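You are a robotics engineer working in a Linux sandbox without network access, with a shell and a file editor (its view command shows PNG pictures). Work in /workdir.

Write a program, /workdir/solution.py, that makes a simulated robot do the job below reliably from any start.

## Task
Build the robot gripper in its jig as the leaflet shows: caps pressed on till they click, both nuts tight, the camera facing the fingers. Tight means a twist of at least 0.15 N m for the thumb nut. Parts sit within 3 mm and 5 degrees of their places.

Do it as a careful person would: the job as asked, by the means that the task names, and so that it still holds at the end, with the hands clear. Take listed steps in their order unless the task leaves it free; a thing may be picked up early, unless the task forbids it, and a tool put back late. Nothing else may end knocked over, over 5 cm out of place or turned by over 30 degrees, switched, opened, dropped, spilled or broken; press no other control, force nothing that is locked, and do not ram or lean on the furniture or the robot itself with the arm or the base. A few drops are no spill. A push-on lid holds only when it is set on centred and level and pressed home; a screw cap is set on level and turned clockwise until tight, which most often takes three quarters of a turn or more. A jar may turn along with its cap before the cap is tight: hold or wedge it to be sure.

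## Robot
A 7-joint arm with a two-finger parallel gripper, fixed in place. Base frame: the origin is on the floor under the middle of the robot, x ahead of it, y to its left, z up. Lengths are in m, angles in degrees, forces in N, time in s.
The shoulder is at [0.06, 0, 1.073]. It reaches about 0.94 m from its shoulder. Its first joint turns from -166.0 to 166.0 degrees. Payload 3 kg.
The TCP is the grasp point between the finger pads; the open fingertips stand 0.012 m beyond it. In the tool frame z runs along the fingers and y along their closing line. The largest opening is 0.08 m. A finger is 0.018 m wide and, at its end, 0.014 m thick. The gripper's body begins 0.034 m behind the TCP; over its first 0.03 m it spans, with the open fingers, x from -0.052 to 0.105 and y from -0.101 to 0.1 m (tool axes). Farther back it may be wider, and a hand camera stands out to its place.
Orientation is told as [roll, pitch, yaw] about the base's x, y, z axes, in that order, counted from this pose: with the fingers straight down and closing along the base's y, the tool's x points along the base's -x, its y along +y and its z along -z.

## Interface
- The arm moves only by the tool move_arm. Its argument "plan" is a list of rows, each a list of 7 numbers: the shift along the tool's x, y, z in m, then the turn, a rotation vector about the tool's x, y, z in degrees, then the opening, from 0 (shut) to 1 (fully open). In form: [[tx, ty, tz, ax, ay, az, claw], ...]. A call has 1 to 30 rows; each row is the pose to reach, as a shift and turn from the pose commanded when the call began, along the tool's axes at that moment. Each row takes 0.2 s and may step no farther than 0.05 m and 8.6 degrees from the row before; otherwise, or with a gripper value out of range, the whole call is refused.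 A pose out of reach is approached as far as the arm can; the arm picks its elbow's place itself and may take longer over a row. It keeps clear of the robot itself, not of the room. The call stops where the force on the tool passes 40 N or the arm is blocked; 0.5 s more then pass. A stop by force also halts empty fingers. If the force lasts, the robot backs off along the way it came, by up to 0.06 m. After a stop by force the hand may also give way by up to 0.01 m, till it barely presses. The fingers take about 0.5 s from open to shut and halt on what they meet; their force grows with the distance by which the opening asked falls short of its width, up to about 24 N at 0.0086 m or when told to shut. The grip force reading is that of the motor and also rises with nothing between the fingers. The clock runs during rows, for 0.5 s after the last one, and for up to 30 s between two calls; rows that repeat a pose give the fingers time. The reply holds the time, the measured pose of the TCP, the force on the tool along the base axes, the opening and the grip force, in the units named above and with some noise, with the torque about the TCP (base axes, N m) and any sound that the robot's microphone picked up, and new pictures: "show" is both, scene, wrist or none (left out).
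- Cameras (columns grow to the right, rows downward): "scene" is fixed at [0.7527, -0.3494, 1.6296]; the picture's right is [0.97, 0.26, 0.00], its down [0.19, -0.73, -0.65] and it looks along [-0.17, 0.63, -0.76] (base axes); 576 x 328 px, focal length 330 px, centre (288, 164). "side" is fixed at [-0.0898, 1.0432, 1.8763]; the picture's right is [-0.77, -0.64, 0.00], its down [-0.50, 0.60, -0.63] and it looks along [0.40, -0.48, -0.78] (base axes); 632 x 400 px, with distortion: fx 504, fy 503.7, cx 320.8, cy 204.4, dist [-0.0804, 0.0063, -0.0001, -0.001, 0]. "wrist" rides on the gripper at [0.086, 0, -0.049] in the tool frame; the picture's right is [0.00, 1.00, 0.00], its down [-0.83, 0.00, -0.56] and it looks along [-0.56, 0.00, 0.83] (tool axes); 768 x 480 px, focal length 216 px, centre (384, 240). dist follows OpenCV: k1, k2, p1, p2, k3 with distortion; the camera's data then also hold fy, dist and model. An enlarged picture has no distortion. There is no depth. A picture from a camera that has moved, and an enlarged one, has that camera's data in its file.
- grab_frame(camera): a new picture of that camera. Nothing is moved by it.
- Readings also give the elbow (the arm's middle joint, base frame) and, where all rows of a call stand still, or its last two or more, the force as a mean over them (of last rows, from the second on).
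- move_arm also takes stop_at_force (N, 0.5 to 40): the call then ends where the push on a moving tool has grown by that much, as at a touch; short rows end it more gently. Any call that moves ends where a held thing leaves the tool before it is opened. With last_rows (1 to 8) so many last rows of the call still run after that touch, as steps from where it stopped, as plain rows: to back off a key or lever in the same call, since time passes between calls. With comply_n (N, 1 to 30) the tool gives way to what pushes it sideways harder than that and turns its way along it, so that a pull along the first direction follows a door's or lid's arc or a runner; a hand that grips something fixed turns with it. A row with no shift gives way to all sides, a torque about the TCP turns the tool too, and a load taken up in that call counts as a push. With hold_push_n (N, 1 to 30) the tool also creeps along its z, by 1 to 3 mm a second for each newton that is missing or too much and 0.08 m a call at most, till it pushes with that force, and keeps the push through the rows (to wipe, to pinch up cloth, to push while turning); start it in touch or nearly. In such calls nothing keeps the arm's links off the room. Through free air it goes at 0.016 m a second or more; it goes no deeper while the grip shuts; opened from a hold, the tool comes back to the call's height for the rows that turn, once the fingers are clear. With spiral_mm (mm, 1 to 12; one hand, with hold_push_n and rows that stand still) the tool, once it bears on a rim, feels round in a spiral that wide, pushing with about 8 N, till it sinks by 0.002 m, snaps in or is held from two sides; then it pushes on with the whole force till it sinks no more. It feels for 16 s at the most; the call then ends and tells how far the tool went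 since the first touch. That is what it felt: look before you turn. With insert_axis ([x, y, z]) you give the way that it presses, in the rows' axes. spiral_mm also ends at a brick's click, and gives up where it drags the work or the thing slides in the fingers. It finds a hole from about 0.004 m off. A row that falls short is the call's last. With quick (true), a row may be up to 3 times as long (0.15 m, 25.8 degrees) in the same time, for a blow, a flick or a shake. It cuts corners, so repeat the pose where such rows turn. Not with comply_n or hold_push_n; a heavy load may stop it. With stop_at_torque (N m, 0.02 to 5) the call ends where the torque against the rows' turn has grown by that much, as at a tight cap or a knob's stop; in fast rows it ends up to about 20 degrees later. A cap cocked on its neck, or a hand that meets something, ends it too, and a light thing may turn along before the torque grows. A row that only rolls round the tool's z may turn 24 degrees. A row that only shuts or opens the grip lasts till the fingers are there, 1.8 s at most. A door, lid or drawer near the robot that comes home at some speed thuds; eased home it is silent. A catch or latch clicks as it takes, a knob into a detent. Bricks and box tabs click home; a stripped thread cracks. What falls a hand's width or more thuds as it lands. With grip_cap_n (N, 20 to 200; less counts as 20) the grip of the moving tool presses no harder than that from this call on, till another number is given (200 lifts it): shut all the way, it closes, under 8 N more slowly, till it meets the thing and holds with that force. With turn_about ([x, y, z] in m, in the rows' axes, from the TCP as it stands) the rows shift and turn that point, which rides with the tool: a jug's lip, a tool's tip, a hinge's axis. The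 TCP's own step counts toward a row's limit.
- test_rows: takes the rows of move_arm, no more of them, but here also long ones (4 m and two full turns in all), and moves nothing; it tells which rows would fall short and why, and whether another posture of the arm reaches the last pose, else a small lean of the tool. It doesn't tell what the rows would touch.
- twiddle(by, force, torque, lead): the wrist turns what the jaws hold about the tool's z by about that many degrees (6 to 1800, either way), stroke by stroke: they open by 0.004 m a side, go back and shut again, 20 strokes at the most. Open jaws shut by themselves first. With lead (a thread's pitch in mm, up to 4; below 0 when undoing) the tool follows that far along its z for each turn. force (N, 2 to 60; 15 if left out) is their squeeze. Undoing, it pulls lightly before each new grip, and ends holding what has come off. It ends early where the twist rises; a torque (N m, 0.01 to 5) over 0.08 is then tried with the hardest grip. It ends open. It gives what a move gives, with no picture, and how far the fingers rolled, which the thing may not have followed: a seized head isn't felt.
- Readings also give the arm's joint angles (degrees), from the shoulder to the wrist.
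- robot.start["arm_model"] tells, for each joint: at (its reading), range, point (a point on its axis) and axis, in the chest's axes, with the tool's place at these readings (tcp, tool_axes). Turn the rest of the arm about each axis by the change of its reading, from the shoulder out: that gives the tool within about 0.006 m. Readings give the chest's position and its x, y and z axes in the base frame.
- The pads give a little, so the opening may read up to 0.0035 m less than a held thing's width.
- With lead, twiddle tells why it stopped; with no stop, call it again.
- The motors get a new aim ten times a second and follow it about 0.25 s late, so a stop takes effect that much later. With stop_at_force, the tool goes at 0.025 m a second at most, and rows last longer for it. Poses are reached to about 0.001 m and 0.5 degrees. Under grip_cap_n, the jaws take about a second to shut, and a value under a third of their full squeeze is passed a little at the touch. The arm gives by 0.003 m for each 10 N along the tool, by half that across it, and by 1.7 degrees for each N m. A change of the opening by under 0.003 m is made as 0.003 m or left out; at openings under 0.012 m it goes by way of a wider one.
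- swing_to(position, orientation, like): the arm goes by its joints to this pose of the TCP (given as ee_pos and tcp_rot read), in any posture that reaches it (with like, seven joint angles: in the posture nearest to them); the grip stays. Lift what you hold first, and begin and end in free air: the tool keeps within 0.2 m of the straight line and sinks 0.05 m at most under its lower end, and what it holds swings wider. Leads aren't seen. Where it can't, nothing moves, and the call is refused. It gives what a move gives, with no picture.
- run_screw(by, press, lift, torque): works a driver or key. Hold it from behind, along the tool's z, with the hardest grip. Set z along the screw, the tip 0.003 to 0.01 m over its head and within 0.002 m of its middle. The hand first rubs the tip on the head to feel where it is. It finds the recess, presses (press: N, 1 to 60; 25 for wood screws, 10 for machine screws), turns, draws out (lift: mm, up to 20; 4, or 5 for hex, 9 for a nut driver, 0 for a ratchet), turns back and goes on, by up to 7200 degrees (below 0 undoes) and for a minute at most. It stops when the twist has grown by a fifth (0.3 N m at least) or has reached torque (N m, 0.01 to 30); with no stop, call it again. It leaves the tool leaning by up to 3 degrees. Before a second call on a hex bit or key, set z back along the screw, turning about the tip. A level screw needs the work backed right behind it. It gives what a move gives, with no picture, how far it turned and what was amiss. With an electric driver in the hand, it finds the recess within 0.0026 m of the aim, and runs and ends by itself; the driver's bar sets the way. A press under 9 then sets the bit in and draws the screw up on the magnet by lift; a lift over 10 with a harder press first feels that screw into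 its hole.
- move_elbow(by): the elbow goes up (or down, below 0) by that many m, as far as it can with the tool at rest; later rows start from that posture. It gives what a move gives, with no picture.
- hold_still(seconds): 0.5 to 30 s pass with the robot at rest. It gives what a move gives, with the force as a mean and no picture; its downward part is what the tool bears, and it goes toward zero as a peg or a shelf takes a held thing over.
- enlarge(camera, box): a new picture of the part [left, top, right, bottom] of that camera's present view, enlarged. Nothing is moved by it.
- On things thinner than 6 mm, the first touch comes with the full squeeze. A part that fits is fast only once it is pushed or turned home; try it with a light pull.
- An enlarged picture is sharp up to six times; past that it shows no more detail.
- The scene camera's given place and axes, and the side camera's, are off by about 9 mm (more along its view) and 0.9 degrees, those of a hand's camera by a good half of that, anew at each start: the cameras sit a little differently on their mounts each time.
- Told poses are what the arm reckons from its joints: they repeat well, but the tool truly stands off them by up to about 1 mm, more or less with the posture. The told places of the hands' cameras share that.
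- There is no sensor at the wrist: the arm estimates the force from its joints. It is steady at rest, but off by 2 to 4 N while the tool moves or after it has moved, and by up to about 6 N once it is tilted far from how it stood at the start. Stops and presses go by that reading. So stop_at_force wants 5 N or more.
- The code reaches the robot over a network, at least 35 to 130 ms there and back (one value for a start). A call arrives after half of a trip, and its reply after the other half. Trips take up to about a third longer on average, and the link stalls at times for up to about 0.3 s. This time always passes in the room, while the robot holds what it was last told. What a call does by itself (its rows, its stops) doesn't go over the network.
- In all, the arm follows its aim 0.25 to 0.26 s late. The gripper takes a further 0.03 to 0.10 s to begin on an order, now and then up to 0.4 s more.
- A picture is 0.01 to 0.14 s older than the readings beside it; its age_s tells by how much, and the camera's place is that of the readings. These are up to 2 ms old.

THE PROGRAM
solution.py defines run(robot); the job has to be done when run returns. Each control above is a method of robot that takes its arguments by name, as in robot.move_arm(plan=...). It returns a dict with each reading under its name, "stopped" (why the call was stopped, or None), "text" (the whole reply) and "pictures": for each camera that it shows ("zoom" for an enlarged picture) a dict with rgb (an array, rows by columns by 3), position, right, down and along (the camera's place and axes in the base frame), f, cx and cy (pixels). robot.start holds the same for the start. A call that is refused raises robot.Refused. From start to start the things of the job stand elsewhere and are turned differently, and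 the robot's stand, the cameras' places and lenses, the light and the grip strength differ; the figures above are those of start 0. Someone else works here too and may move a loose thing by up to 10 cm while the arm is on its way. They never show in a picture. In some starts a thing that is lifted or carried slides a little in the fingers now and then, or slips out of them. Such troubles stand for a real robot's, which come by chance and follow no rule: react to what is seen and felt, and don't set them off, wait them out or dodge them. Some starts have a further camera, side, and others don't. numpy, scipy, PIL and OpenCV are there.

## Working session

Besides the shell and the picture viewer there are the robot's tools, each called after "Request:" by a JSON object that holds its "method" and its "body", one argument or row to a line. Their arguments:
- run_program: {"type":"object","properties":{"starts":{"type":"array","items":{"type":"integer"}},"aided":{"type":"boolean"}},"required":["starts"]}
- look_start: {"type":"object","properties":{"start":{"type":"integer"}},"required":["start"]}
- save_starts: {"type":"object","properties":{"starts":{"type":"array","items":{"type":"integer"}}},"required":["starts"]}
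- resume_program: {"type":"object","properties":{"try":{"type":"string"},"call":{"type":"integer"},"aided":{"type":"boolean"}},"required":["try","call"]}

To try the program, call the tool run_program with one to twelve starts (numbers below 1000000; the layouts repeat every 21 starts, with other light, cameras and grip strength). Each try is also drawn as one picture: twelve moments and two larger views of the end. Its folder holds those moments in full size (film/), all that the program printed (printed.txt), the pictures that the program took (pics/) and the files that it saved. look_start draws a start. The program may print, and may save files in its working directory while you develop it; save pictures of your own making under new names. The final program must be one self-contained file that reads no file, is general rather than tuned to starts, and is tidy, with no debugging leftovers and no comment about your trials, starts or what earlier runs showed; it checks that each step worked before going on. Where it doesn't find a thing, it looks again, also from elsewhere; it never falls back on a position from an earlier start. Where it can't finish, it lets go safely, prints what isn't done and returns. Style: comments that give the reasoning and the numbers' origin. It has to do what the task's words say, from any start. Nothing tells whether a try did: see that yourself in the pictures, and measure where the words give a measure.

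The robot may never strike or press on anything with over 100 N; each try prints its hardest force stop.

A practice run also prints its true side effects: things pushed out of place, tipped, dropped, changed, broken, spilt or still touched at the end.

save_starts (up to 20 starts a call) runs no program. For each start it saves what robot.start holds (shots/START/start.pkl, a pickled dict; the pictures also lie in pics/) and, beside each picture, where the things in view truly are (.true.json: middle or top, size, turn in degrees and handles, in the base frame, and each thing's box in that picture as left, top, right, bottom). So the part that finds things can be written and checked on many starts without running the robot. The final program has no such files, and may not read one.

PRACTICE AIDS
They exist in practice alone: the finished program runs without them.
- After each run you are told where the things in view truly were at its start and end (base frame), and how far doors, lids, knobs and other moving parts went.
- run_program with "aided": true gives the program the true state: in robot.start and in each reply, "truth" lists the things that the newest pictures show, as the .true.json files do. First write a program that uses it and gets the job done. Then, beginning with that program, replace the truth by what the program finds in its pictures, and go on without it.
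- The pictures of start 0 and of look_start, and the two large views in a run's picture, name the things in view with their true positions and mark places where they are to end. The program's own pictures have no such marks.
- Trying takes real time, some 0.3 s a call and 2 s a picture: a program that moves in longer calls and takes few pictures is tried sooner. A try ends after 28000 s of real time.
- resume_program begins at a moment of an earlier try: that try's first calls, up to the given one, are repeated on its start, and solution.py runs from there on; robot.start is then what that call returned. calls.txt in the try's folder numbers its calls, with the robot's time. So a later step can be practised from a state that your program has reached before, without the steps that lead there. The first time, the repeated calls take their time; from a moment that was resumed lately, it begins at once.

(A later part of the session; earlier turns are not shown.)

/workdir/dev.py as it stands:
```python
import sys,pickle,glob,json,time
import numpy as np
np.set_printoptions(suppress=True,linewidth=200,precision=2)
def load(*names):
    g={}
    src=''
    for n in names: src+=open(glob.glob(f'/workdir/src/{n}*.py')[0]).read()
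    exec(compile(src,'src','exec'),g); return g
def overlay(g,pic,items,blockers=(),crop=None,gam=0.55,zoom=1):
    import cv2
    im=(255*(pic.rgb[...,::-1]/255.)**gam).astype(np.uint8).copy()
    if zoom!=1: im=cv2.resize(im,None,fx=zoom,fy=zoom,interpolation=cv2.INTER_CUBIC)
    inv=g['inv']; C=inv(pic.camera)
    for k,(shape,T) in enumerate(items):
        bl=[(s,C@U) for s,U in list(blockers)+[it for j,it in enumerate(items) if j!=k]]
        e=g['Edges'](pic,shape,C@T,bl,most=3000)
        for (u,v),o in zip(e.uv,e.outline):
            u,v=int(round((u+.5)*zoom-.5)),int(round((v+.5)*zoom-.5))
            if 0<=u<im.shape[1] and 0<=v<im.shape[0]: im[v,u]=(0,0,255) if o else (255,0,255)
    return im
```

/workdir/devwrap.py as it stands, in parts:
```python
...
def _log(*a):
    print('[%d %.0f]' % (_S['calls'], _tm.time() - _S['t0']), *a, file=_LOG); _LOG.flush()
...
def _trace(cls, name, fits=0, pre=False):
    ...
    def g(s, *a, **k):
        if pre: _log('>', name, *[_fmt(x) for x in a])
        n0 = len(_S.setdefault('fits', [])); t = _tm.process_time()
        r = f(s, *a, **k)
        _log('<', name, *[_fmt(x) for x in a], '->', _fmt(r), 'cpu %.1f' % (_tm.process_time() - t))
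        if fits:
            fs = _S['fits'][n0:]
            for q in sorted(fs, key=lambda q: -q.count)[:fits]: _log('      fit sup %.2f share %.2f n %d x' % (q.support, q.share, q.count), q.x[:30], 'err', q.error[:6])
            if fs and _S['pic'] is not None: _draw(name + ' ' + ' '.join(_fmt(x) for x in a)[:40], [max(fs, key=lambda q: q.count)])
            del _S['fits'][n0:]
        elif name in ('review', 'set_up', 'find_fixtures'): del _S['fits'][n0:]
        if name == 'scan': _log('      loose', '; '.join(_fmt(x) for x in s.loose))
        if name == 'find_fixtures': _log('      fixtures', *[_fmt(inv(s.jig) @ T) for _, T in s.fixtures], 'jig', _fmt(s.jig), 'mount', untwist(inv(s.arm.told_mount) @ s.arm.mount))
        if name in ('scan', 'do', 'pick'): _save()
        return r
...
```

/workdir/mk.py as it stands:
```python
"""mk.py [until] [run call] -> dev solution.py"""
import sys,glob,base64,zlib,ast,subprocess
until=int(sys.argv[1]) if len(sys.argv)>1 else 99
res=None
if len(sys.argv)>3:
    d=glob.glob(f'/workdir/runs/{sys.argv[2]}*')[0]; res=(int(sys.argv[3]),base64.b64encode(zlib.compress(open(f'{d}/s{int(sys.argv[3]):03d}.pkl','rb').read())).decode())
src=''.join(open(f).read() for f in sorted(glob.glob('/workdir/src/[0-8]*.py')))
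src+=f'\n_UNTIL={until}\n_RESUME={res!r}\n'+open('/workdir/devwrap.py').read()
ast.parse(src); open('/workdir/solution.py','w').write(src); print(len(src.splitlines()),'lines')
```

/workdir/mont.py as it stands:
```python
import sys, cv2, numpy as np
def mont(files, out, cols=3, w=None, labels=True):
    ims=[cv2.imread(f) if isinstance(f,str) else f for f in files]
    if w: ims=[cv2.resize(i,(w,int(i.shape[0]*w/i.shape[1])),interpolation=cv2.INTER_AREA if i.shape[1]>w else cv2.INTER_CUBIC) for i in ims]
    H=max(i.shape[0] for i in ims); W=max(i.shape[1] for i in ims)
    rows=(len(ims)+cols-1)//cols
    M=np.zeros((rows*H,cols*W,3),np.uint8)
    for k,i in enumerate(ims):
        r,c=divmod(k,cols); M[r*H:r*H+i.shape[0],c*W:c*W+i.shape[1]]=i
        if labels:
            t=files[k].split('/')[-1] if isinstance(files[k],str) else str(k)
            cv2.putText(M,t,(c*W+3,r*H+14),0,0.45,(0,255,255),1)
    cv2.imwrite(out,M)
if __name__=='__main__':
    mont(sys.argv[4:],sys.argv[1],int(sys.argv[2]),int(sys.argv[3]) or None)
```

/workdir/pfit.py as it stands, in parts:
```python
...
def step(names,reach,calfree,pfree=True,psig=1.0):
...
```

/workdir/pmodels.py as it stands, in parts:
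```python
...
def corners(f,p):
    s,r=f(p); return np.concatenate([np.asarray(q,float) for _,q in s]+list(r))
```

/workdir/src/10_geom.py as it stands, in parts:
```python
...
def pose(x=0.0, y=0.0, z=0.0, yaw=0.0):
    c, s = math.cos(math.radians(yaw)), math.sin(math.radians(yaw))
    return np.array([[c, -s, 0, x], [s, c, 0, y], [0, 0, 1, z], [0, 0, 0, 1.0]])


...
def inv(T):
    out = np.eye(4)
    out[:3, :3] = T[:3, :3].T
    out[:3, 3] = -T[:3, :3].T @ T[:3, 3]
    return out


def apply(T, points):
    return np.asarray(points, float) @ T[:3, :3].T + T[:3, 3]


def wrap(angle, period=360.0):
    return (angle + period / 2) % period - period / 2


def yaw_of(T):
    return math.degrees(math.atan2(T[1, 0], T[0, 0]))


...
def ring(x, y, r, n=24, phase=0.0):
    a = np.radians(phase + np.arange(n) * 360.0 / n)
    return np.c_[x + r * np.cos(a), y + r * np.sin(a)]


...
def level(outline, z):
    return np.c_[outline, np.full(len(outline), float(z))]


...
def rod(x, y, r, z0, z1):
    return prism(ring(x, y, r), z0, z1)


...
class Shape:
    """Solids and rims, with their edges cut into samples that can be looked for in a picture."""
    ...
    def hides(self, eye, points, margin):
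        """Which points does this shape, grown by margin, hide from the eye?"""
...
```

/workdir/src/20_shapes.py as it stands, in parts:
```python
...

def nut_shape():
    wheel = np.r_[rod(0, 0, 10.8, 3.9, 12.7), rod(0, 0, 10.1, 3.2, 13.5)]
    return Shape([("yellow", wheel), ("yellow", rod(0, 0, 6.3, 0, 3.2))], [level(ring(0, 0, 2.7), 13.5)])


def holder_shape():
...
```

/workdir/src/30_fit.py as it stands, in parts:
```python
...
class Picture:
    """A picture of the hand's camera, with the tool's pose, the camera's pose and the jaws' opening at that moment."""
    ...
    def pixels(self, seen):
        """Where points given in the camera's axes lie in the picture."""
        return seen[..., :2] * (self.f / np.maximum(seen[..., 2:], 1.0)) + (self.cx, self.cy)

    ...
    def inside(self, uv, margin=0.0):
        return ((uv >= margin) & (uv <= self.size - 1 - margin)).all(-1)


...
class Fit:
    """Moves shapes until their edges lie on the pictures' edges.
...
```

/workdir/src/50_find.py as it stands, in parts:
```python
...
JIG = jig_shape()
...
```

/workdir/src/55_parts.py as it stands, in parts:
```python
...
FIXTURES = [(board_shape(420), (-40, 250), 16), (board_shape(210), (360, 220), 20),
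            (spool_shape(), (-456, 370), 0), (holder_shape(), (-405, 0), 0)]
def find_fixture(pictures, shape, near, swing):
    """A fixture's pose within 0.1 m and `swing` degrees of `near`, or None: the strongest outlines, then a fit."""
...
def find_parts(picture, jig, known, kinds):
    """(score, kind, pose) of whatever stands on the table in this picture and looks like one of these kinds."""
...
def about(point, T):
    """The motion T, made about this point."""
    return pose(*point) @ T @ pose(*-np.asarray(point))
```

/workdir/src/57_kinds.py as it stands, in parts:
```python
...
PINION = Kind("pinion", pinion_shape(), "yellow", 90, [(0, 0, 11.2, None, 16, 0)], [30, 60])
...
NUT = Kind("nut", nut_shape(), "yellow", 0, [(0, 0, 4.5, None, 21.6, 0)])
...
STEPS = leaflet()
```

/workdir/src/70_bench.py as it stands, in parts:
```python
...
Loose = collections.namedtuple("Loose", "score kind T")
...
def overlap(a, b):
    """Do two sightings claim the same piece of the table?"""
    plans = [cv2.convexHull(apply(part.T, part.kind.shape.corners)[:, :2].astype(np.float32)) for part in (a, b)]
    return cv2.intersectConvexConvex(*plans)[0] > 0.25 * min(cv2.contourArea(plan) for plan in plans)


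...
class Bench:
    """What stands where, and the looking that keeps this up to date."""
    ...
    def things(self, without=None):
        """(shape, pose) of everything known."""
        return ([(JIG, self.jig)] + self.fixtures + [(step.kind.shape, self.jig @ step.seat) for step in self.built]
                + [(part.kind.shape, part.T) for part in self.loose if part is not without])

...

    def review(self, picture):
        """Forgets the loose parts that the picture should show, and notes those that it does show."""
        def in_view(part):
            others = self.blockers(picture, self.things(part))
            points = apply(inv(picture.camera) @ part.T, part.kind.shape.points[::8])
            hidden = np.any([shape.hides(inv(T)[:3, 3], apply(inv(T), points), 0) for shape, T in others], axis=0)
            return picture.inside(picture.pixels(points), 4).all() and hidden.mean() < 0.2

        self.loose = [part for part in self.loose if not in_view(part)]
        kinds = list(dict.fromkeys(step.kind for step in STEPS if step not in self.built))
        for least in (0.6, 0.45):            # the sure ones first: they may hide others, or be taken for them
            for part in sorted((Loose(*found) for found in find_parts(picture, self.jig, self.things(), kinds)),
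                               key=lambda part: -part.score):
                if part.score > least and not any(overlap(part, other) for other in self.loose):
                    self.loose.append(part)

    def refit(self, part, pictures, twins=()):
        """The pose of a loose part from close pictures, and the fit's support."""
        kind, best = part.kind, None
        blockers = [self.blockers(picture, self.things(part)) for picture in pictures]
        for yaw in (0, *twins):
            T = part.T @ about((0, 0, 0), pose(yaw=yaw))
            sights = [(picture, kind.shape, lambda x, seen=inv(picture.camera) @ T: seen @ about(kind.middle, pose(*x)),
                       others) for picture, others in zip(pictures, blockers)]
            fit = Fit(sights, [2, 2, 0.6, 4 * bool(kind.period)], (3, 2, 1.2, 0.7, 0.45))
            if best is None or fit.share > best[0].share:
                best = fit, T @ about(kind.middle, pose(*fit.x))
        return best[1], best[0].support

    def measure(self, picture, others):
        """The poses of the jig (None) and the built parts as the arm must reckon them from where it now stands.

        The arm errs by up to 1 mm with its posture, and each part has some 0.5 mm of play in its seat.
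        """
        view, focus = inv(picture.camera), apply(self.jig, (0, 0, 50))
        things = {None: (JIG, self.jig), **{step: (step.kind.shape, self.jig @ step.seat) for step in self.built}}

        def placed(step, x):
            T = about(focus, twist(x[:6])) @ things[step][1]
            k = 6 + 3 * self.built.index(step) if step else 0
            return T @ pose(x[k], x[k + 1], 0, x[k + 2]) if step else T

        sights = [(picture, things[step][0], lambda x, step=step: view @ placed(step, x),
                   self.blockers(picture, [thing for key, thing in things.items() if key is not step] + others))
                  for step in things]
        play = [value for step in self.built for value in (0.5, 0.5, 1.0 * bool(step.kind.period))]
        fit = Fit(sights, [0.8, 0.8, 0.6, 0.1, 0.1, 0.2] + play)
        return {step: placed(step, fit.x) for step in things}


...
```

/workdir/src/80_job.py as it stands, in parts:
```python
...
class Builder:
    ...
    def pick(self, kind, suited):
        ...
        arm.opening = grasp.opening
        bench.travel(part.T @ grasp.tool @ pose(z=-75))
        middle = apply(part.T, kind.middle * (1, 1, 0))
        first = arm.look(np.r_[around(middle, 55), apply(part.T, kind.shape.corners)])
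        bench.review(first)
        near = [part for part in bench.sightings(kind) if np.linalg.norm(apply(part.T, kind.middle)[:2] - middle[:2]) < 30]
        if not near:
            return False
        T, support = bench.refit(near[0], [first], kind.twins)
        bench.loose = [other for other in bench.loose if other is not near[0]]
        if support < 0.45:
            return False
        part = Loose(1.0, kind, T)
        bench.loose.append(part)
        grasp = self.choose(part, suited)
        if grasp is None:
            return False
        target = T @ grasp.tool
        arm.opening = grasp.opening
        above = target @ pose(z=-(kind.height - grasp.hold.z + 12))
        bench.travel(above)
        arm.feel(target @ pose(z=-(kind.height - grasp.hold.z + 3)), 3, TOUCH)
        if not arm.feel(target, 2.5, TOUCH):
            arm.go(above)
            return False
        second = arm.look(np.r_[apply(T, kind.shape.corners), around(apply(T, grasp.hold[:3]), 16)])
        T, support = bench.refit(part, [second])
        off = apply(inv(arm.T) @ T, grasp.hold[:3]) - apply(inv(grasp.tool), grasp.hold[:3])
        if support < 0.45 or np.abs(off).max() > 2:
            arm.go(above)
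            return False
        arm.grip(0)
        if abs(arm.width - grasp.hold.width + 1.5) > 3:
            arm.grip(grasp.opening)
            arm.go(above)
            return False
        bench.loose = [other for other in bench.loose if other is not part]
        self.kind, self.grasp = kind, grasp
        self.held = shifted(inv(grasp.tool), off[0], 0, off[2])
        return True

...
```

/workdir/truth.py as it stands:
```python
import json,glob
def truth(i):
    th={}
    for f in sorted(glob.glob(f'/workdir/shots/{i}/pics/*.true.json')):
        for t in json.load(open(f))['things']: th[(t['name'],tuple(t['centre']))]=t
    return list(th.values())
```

```bash
cd /workdir; cat > t8.py <<'E'
from dev import *
from truth import truth
g=load('00','10','20','30','40','50','55','57','60','70'); globals().update(g)
cal=pickle.load(open('cal.pkl','rb'))
sel=list(cal.items())[1:]
for run,(M,J) in sel[int(sys.argv[1])::2]:
    D=pickle.load(open(run,'rb')); i=int(run.split('start')[1].split('/')[0])
    P=lambda n:[Picture(d,T,M,w) for d,T,w in D[n]]
    b=Bench(None); b.jig=J; t=time.time(); o=''
    for shape,xy,swing in FIXTURES:
        T=find_fixture(P('boards'),shape,J@pose(*xy),swing)
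        o+=' fix %s'%(None if T is None else np.r_[(inv(J)@T)[:2,3],yaw_of(inv(J)@T)])
        if T is not None: b.fixtures.append((shape,T))
    o+=' t %.1f\n'%(time.time()-t); t=time.time()
    for p in P('scan'): b.review(p)
    need=[s.kind for s in STEPS]; extra=[]
    for s,k,T in sorted(b.loose,key=lambda p:-p.score):
        if k in need: need.remove(k)
        else: extra.append('%s %.2f'%(k.name,s))
    o+='%d t %.1f missing %s extra %s\n'%(i,time.time()-t,[k.name for k in need],extra)
    tr=truth(i)
    for s,k,T in b.loose:
        c=apply(T,(k.shape.corners.min(0)+k.shape.corners.max(0))/2)
        q=min(tr,key=lambda t:np.linalg.norm(1000*np.array(t['centre'])-c)); d=np.linalg.norm(1000*np.array(q['centre'])[:2]-c[:2])
        o+=' %s %.2f'%(k.name[:8],s)+(' (%.0f,%.0f)'%(d,wrap(yaw_of(T)-q['yaw'],k.period or 1)) if d<12 else ' (-)')
    print(o)
E
export OMP_NUM_THREADS=1; (python t8.py 0 > /tmp/a & python t8.py 1 > /tmp/b; wait); cat /tmp/a /tmp/b
```

```text
 fix [-64.35 261.85  -0.08] fix [355.92 246.01   1.2 ] fix [-457.6   369.35    0.  ] fix [-405.58    0.19    0.  ] t 3.8
10 t 10.9 missing [] extra []
 blue fin 0.88 (1,-0) blue gea 0.75 (0,-0) servo 0.71 (1,-0) guide li 0.71 (1,-0) pinion 0.69 (1,-0) frame 0.53 (1,-0) camera 0.78 (0,-1) nut 0.90 (-) pad 0.72 (1,-0) orange g 0.71 (0,-0) cap 0.92 (1,0) orange f 0.90 (0,0) pad 0.67 (0,-0) cap 0.96 (-) cap 0.96 (1,0) cap 0.95 (1,0) cover 0.92 (1,-1) nut 0.78 (-) guide li 0.88 (1,-0)
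 fix [-24.12 266.9    6.66] fix [376.63 235.59   4.24] fix [-458.38  370.61   -0.  ] fix [-405.28   -0.29   -0.  ] t 3.7
3 t 13.6 missing ['nut'] extra []
 blue fin 0.74 (1,0) camera 0.52 (1,3) guide li 0.76 (0,-0) servo 0.61 (1,0) frame 0.58 (1,-0) blue gea 0.67 (0,0) pinion 0.65 (1,-0) cap 0.96 (1,0) cap 0.96 (-) orange f 0.89 (1,-0) nut 0.58 (-) cap 0.93 (2,0) pad 0.72 (1,-0) guide li 0.70 (1,-0) cap 0.95 (1,0) cover 0.80 (1,0) pad 0.68 (1,-1) orange g 0.67 (1,0)
 fix [-73.81 215.65  -4.94] fix [301.27 211.01  -1.02] fix [-459.99  370.03    0.  ] fix [-406.6    -0.12    0.  ] t 3.3
8 t 13.8 missing ['nut'] extra []
 blue fin 0.86 (2,0) frame 0.70 (2,0) camera 0.82 (2,1) blue gea 0.73 (2,0) servo 0.87 (2,-0) guide li 0.65 (2,0) cap 0.94 (2,0) pad 0.77 (1,1) pinion 0.74 (1,-0) guide li 0.63 (1,0) cap 0.93 (2,0) pad 0.90 (2,0) orange f 0.89 (2,0) orange g 0.74 (1,0) cap 0.91 (-) cap 0.89 (1,0) cover 0.82 (2,0) nut 0.81 (-)
 fix [-42.63 237.28   1.05] fix [389.74 165.87 -10.96] fix [-456.5  368.9   -0. ] fix [-404.76    0.23   -0.  ] t 3.8
12 t 10.1 missing [] extra []
 frame 0.69 (1,0) blue gea 0.74 (0,0) pinion 0.66 (1,0) guide li 0.65 (0,0) servo 0.51 (0,-0) blue fin 0.85 (1,-0) camera 0.74 (0,1) cap 0.94 (0,0) nut 0.85 (-) guide li 0.79 (0,0) pad 0.79 (1,-0) orange g 0.68 (1,-0) cap 0.94 (1,0) orange f 0.91 (1,-0) cap 0.90 (1,0) pad 0.85 (1,0) nut 0.88 (-) cap 0.91 (-) cover 0.84 (0,-0)
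 fix [-47.25 261.96  -5.92] fix [388.99 230.83   4.01] fix [-456.74  366.92   -0.  ] fix [-405.23   -0.48   -0.  ] t 3.8
4 t 11.4 missing [] extra []
 camera 0.83 (0,-0) servo 0.75 (0,0) blue gea 0.74 (0,-1) frame 0.67 (0,-0) guide li 0.66 (1,-0) blue fin 0.80 (1,-0) pinion 0.72 (0,-0) cover 0.83 (1,0) pad 0.82 (1,1) orange g 0.75 (1,0) guide li 0.84 (1,-0) cap 0.77 (1,0) nut 0.77 (-) pad 0.67 (1,1) cap 0.92 (-) cap 0.94 (1,0) cap 0.92 (0,0) orange f 0.90 (1,-0) nut 0.77 (-)
 fix [-20.69 251.56  -0.41] fix [376.43 255.34  11.09] fix [-461.23  372.16   -0.  ] fix [-405.19    0.13   -0.  ] t 3.5
9 t 11.1 missing ['nut'] extra []
 blue fin 0.79 (2,0) pinion 0.72 (2,-0) guide li 0.72 (2,0) camera 0.52 (2,1) blue gea 0.64 (1,0) frame 0.61 (1,0) servo 0.60 (1,-1) orange g 0.60 (1,-0) orange f 0.85 (0,-1) cap 0.62 (0,0) cap 0.94 (-) cap 0.86 (1,0) pad 0.68 (0,-1) guide li 0.67 (1,0) pad 0.85 (1,0) cover 0.75 (0,0) nut 0.69 (-) cap 0.65 (2,0)
```

```bash
cd /workdir; cat > t11.py <<'E'
from dev import *
from mont import mont
g=load('00','10','20','30','40','50','55','57','60','70'); globals().update(g)
cal=pickle.load(open('cal.pkl','rb')); ims=[]
for run,(M,J) in list(cal.items())[1:]:
    i=int(run.split('start')[1].split('/')[0])
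    if i not in (3,8,9): continue
    D=pickle.load(open(run,'rb'))
    P=lambda n:[Picture(d,T,M,w) for d,T,w in D[n]]
    for k,p in enumerate(P('scan')):
        f=find_parts(p,J,[(JIG,J)],[NUT,PINION])
        print(i,k,[(round(s,2),kk.name,(inv(J)@T)[:2,3].round()) for s,kk,T in f])
        if k>=4: ims.append(p.rgb[...,::-1].copy())
mont(ims,'v/a.png',4,480)
E
python t11.py
```

```text
3 0 []
3 1 [(0.43, 'nut', array([-218.,  138.])), (0.62, 'pinion', array([-216.,  138.])), (0.62, 'pinion', array([-216.,  138.])), (0.63, 'pinion', array([-216.,  138.]))]
3 2 []
3 3 [(0.27, 'nut', array([-215.,  138.])), (0.62, 'pinion', array([-216.,  138.])), (0.63, 'pinion', array([-216.,  138.])), (0.65, 'pinion', array([-216.,  138.]))]
3 4 [(0.39, 'nut', array([ 258., -118.])), (0.57, 'nut', array([160., -96.])), (0.23, 'pinion', array([ 258., -119.])), (0.22, 'pinion', array([ 258., -119.])), (0.18, 'pinion', array([ 258., -119.])), (0.22, 'pinion', array([162., -97.])), (0.19, 'pinion', array([162., -96.])), (0.22, 'pinion', array([162., -97.]))]
3 5 []
3 6 []
3 7 []
8 0 []
8 1 []
8 2 [(0.32, 'nut', array([ -34., -135.])), (0.71, 'pinion', array([ -34., -136.])), (0.71, 'pinion', array([ -34., -136.])), (0.75, 'pinion', array([ -34., -136.]))]
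8 3 []
8 4 [(0.25, 'nut', array([ -33., -135.])), (0.75, 'nut', array([328., -50.])), (0.71, 'pinion', array([ -34., -135.])), (0.74, 'pinion', array([ -34., -135.])), (0.73, 'pinion', array([ -34., -135.])), (0.2, 'pinion', array([328., -50.])), (0.19, 'pinion', array([328., -50.])), (0.21, 'pinion', array([328., -50.]))]
8 5 []
8 6 [(0.33, 'nut', array([329., -50.])), (0.8, 'nut', array([425.,  45.])), (0.32, 'pinion', array([328., -49.])), (0.29, 'pinion', array([328., -49.])), (0.25, 'pinion', array([328., -49.])), (0.26, 'pinion', array([426.,  44.])), (0.26, 'pinion', array([426.,  44.])), (0.23, 'pinion', array([427.,  44.]))]
8 7 [(0.81, 'nut', array([425.,  45.])), (0.23, 'pinion', array([426.,  45.])), (0.23, 'pinion', array([426.,  45.])), (0.28, 'pinion', array([425.,  45.]))]
9 0 []
9 1 [(0.32, 'nut', array([-416.,  112.])), (0.71, 'pinion', array([-416.,  113.])), (0.72, 'pinion', array([-416.,  112.])), (0.72, 'pinion', array([-416.,  112.]))]
9 2 []
9 3 []
9 4 [(0.62, 'nut', array([224., -83.])), (0.21, 'pinion', array([225., -82.])), (0.14, 'pinion', array([224., -84.])), (0.18, 'pinion', array([225., -82.]))]
9 5 [(0.7, 'nut', array([284., 140.])), (0.18, 'pinion', array([284., 142.])), (0.16, 'pinion', array([286., 140.])), (0.17, 'pinion', array([285., 140.]))]
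9 6 [(0.3, 'nut', array([224., -83.])), (0.24, 'pinion', array([224., -82.])), (0.22, 'pinion', array([224., -82.])), (0.24, 'pinion', array([224., -82.])), (0.21, 'pinion', array([224., -82.]))]
9 7 [(0.69, 'nut', array([284., 140.])), (0.16, 'pinion', array([286., 140.])), (0.15, 'pinion', array([286., 141.])), (0.15, 'pinion', array([286., 140.]))]
```

View /workdir/v/a.png

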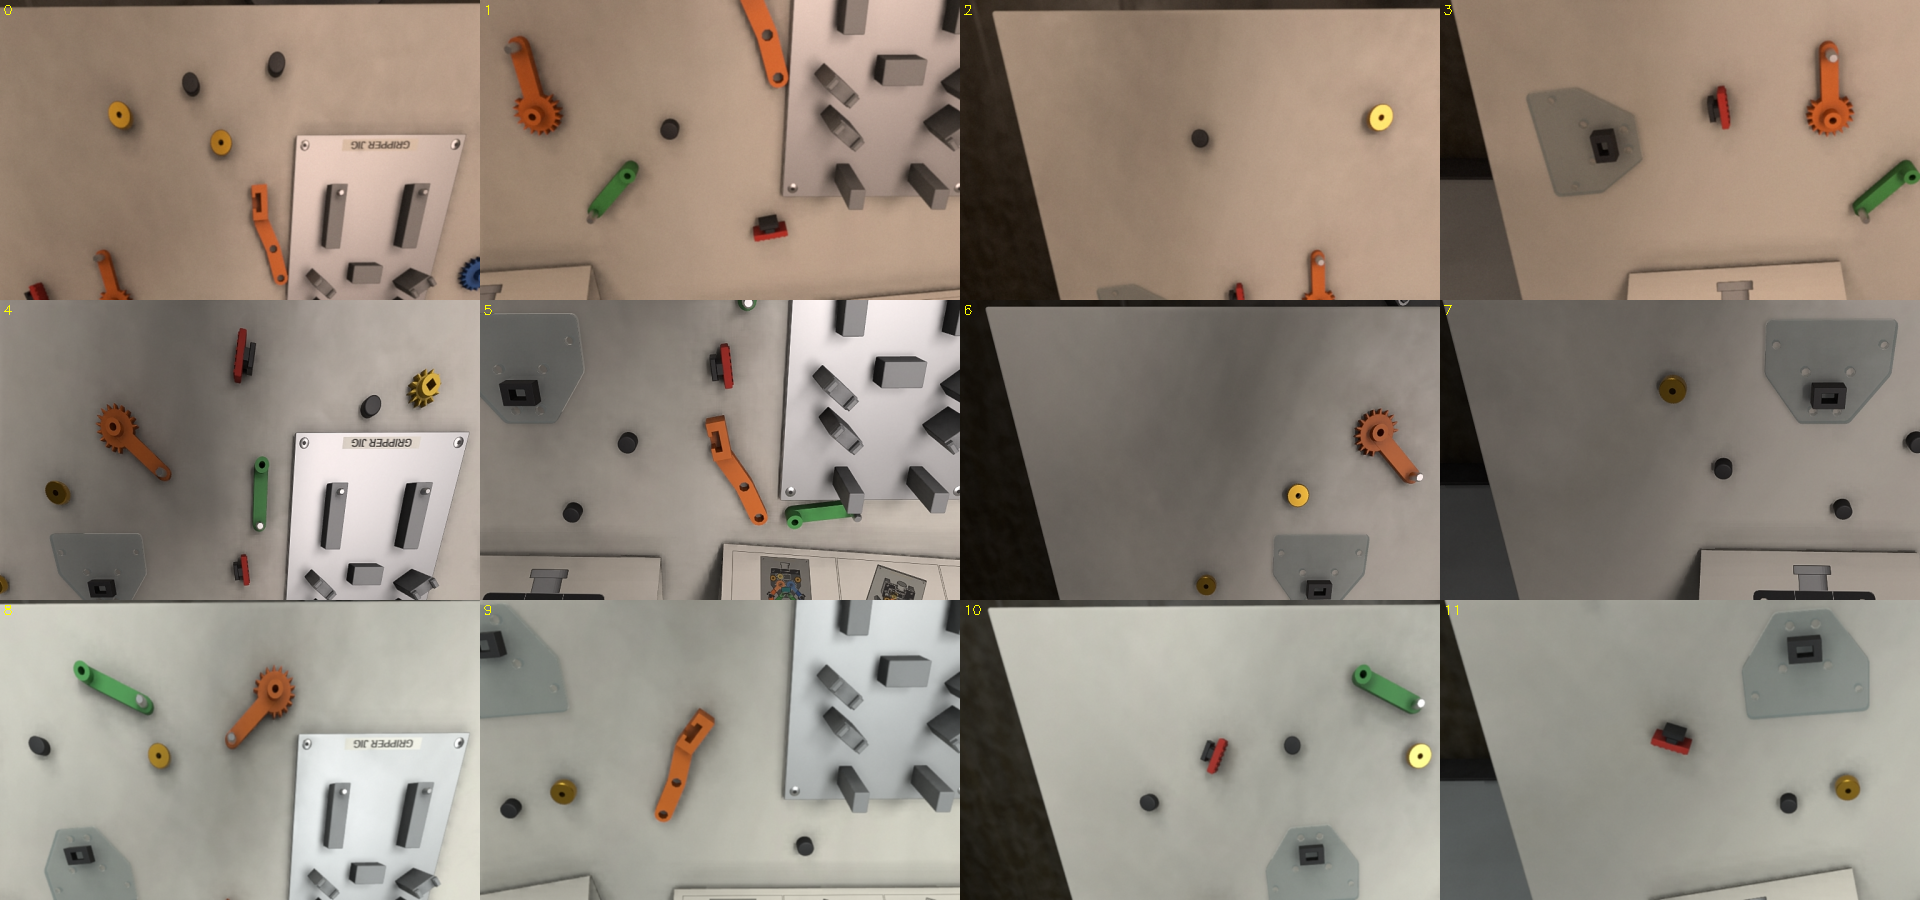

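```bash
cd /workdir; python - <<'E'
p='src/20_shapes.py'; s=open(p).read()
s=s.replace('''def nut_shape():
    wheel = np.r_[rod(0, 0, 10.8, 3.9, 12.7), rod(0, 0, 10.1, 3.2, 13.5)]
    return Shape([("yellow", wheel), ("yellow", rod(0, 0, 6.3, 0, 3.2))], [level(ring(0, 0, 2.7), 13.5)])''','''def nut_shape():
    """Shiny brass: the top looks yellow from anywhere, the sides may be almost black."""
    wheel = np.r_[rod(0, 0, 10.8, 3.9, 12.7), rod(0, 0, 10.1, 3.2, 13.5)]
    return Shape([("brass", wheel), ("brass", rod(0, 0, 6.3, 0, 3.2)), ("yellow", rod(0, 0, 9.9, 13.1, 13.3))],
                 [level(ring(0, 0, 2.7), 13.5)])''')
open(p,'w').write(s)
p='src/70_bench.py'; s=open(p).read()
s=s.replace('''        self.loose = [part for part in self.loose if not in_view(part)]
''','''        def rated(score, kind, T):           # a part that is still where it was keeps its better score
            there = [part.score for part in before if part.kind is kind and np.abs(part.T - T).max() < 5
                     and abs(wrap(yaw_of(part.T) - yaw_of(T), kind.period or 1)) < 8]
            return Loose(max([score] + there * (score > 0.25)), kind, T)

        before, self.loose = self.loose, [part for part in self.loose if not in_view(part)]
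''')
s=s.replace('''        for least in (0.6, 0.45):            # the sure ones first: they may hide others, or be taken for them
            for part in sorted((Loose(*found) for found in find_parts(picture, self.jig, self.things(), kinds)),
                               key=lambda part: -part.score):''','''        for least in (0.55, 0.35):           # the sure ones first: they may hide others, or be taken for them
            found = [rated(*found) for found in find_parts(picture, self.jig, self.things(), kinds)]
            for part in sorted(found, key=lambda part: -part.score):''')
open(p,'w').write(s)
E
export OMP_NUM_THREADS=1; (python t8.py 0 > /tmp/a & python t8.py 1 > /tmp/b; wait); cat /tmp/a /tmp/b | grep -v fix; python mk.py 3
```

```text
10 t 12.3 missing [] extra []
 blue fin 0.88 (1,-0) blue gea 0.75 (0,-0) pinion 0.80 (1,-0) servo 0.71 (1,-0) guide li 0.71 (1,-0) frame 0.53 (1,-0) camera 0.84 (0,-1) nut 0.94 (-) pad 0.72 (1,-0) orange g 0.71 (0,-0) cap 0.94 (1,0) orange f 0.90 (0,0) pad 0.67 (0,-0) cap 0.96 (-) cap 0.96 (1,0) cap 0.95 (1,0) cover 0.92 (1,-1) nut 0.69 (-) guide li 0.88 (1,-0)
3 t 14.3 missing ['nut'] extra []
 blue fin 0.74 (1,0) camera 0.52 (1,3) servo 0.78 (1,0) guide li 0.76 (0,-0) frame 0.58 (1,-0) blue gea 0.67 (0,0) pinion 0.65 (1,-0) cap 0.96 (1,0) cap 0.96 (-) orange f 0.89 (1,-0) nut 0.70 (-) cap 0.93 (2,0) pad 0.72 (1,-0) guide li 0.70 (1,-0) cap 0.95 (1,0) cover 0.80 (1,0) orange g 0.74 (1,0) pad 0.68 (1,-1)
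8 t 15.2 missing [] extra []
 blue fin 0.86 (2,0) frame 0.70 (2,0) camera 0.82 (2,1) blue gea 0.73 (2,0) servo 0.87 (2,-0) guide li 0.65 (2,0) cap 0.94 (2,0) pad 0.77 (1,1) pinion 0.75 (1,-0) guide li 0.63 (1,0) cap 0.93 (2,0) pad 0.90 (2,0) orange f 0.89 (2,0) orange g 0.82 (1,0) nut 0.80 (-) cap 0.91 (-) cap 0.91 (1,0) nut 0.87 (-) cover 0.85 (2,0)
12 t 11.2 missing [] extra []
 frame 0.69 (1,0) blue gea 0.74 (0,0) servo 0.67 (0,-0) pinion 0.66 (1,0) guide li 0.65 (0,0) blue fin 0.85 (1,-0) camera 0.74 (0,1) cap 0.94 (0,0) nut 0.82 (-) guide li 0.80 (0,0) pad 0.79 (1,-0) orange g 0.68 (1,-0) cap 0.94 (1,0) orange f 0.91 (1,-0) cap 0.91 (1,0) pad 0.85 (1,0) nut 0.94 (-) cap 0.94 (-) cover 0.91 (0,-0)
4 t 12.8 missing [] extra []
 camera 0.83 (0,-0) servo 0.75 (0,0) blue gea 0.74 (0,-1) frame 0.67 (0,-0) guide li 0.66 (1,-0) blue fin 0.80 (1,-0) pinion 0.72 (0,-0) cover 0.83 (1,0) pad 0.82 (1,1) orange g 0.76 (1,0) cap 0.89 (1,0) guide li 0.84 (1,-0) nut 0.83 (-) pad 0.67 (1,1) cap 0.94 (-) nut 0.98 (-) cap 0.94 (1,0) cap 0.94 (0,0) orange f 0.90 (1,-0)
9 t 11.7 missing [] extra []
 blue fin 0.79 (2,0) pinion 0.72 (2,-0) guide li 0.72 (2,0) camera 0.52 (2,1) frame 0.67 (1,0) blue gea 0.67 (1,0) servo 0.60 (1,-1) orange g 0.60 (1,-0) orange f 0.85 (0,-1) cap 0.63 (0,0) cap 0.94 (-) cap 0.86 (1,0) guide li 0.78 (1,0) pad 0.68 (0,-1) nut 0.65 (-) pad 0.85 (1,0) nut 0.76 (-) cover 0.76 (0,0) cap 0.65 (2,0)
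1514 lines
```

```bash
cd /workdir; python - <<'E'
p='src/70_bench.py'; s=open(p).read()
a=s.index('    def review(self'); b=s.index('    def refit(self')
s=s[:a]+'''    def review(self, picture):
        """Brings the list of loose parts up to date with what a picture shows."""
        def in_view(part):
            points = apply(inv(picture.camera) @ part.T, part.kind.shape.points[::8])
            hidden = [shape.hides(inv(T)[:3, 3], apply(inv(T), points), 0)
                      for shape, T in self.blockers(picture, self.things(part))]
            return picture.inside(picture.pixels(points), 4).all() and np.any(hidden, axis=0).mean() < 0.2

        due = [part for part in self.loose if in_view(part)]
        # A gleam can hide a part's colour, so one whose outline is still there stays in the running.
        refits = [(part, *self.refit(part, picture)) for part in due]
        still = [Loose(min(part.score, support), part.kind, T) for part, T, support in refits if support > 0.6]
        self.forget(*due)
        kinds = list(dict.fromkeys(step.kind for step in STEPS if step not in self.built))
        for least in (0.55, 0.35):           # the sure ones first: they may hide others, or be taken for them
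            found = [Loose(*found) for found in find_parts(picture, self.jig, self.things(), kinds)]
            for part in sorted(found + still, key=lambda part: -part.score):
                if part.score > least and not any(overlap(part, other) for other in self.loose):
                    self.loose.append(part)

    def forget(self, *parts):
        self.loose = [other for other in self.loose if not any(other is part for part in parts)]

'''+s[b:]
a=s.index('    def refit(self'); b=s.index('    def measure(self')
s=s[:a]+'''    def refit(self, part, picture, twins=()):
        """A loose part's pose from its edges in a picture, and the fit's support."""
        kind, view, blockers = part.kind, inv(picture.camera), self.blockers(picture, self.things(part))
        fits = []
        for T in (part.T @ pose(yaw=yaw) for yaw in (0, *twins)):
            sights = [(picture, kind.shape, lambda x: view @ T @ about(kind.middle, pose(*x)), blockers)]
            fit = Fit(sights, [2, 2, 0.6, 4 * bool(kind.period)], (3, 2, 1.2, 0.7, 0.45))
            fits.append((fit.share, T @ about(kind.middle, pose(*fit.x)), fit.support))
        return max(fits, key=lambda fit: fit[0])[1:]

'''+s[b:]
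open(p,'w').write(s)
p='src/80_job.py'; s=open(p).read()
s=s.replace("bench.refit(near[0], [first], kind.twins)","bench.refit(near[0], first, kind.twins)").replace("bench.refit(part, [second])","bench.refit(part, second)")
s=s.replace("bench.loose = [other for other in bench.loose if other is not near[0]]","bench.forget(near[0])").replace("bench.loose = [other for other in bench.loose if other is not part]","bench.forget(part)")
open(p,'w').write(s)
p='devwrap.py'; s=open(p).read()
s=s.replace("        if pre: _log(","        if name == 'refit' and _S.get('in_review'): return f(s, *a, **k)\n        if name == 'review': _S['in_review'] = True\n        if pre: _log(")
s=s.replace("        _log('<', name,","        if name == 'review': _S['in_review'] = False\n        _log('<', name,")
open(p,'w').write(s)
E
export OMP_NUM_THREADS=1; (python t8.py 0 > /tmp/a & python t8.py 1 > /tmp/b; wait); cat /tmp/a /tmp/b | grep missing; python mk.py 3
```

```text
10 t 12.9 missing [] extra []
3 t 14.0 missing ['nut'] extra []
8 t 15.1 missing ['nut'] extra []
12 t 12.3 missing [] extra []
4 t 11.7 missing [] extra []
9 t 11.9 missing ['nut'] extra []
1516 lines
```

Request:
{"method": "run_program", "body": {
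  "starts": [0]
}}

```text
start 0: the program ran to its end; ended at 184 s after 95 calls; force stops 0; side effects: none; picture: runs/011_start0/film.png
truly, at the start (base frame, m): gripper frame middle [0.326, 0.527, 0.764], turned -72.0 degrees; servo middle [0.586, 0.575, 0.76], turned 7.0 degrees; pinion middle [0.504, 0.673, 0.744], turned -120.0 degrees; gear link middle [0.423, 0.38, 0.748], turned 31.0 degrees; guide link middle [0.457, 0.607, 0.748], turned -2.0 degrees; finger middle [0.394, 0.757, 0.743], turned -176.0 degrees; finger pad middle [0.734, 0.253, 0.745], turned 159.0 degrees; gear link middle [0.511, 0.177, 0.748], turned 47.0 degrees; guide link middle [0.496, 0.519, 0.748], turned 71.0 degrees; finger middle [0.7, 0.323, 0.743], turned -74.0 degrees; finger pad middle [0.774, 0.402, 0.745], turned 140.0 degrees; cover middle [0.668, 0.181, 0.745], turned -53.0 degrees; wrist camera middle [0.202, 0.664, 0.753], turned -116.0 degrees; pin cap middle [0.481, 0.23, 0.741], turned 2.0 degrees; pin cap middle [0.899, 0.234, 0.741], turned 32.0 degrees; pin cap middle [0.809, 0.344, 0.741], turned 49.0 degrees
truly, at the end (base frame, m): gripper frame middle [0.448, 0.404, 0.78], turned -97.0 degrees; servo middle [0.537, 0.322, 0.768], turned -49.0 degrees; pinion middle [0.458, 0.272, 0.747], turned -178.0 degrees; gear link middle [0.415, 0.372, 0.748], turned 24.0 degrees; guide link middle [0.457, 0.607, 0.748], turned -2.0 degrees; finger middle [0.394, 0.757, 0.743], turned -176.0 degrees; finger pad middle [0.734, 0.253, 0.745], turned 159.0 degrees; gear link middle [0.511, 0.177, 0.748], turned 47.0 degrees; guide link middle [0.496, 0.519, 0.748], turned 71.0 degrees; finger middle [0.7, 0.323, 0.743], turned -74.0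 degrees; finger pad middle [0.774, 0.402, 0.745], turned 140.0 degrees; cover middle [0.668, 0.181, 0.745], turned -53.0 degrees; wrist camera middle [0.202, 0.664, 0.753], turned -116.0 degrees; pin cap middle [0.474, 0.204, 0.741], turned 20.0 degrees; pin cap middle [0.899, 0.234, 0.741], turned 32.0 degrees; pin cap middle [0.809, 0.344, 0.741], turned 49.0 degrees
Not done: dev stop
built 3 calls 95 real 254 s cpu 22
```

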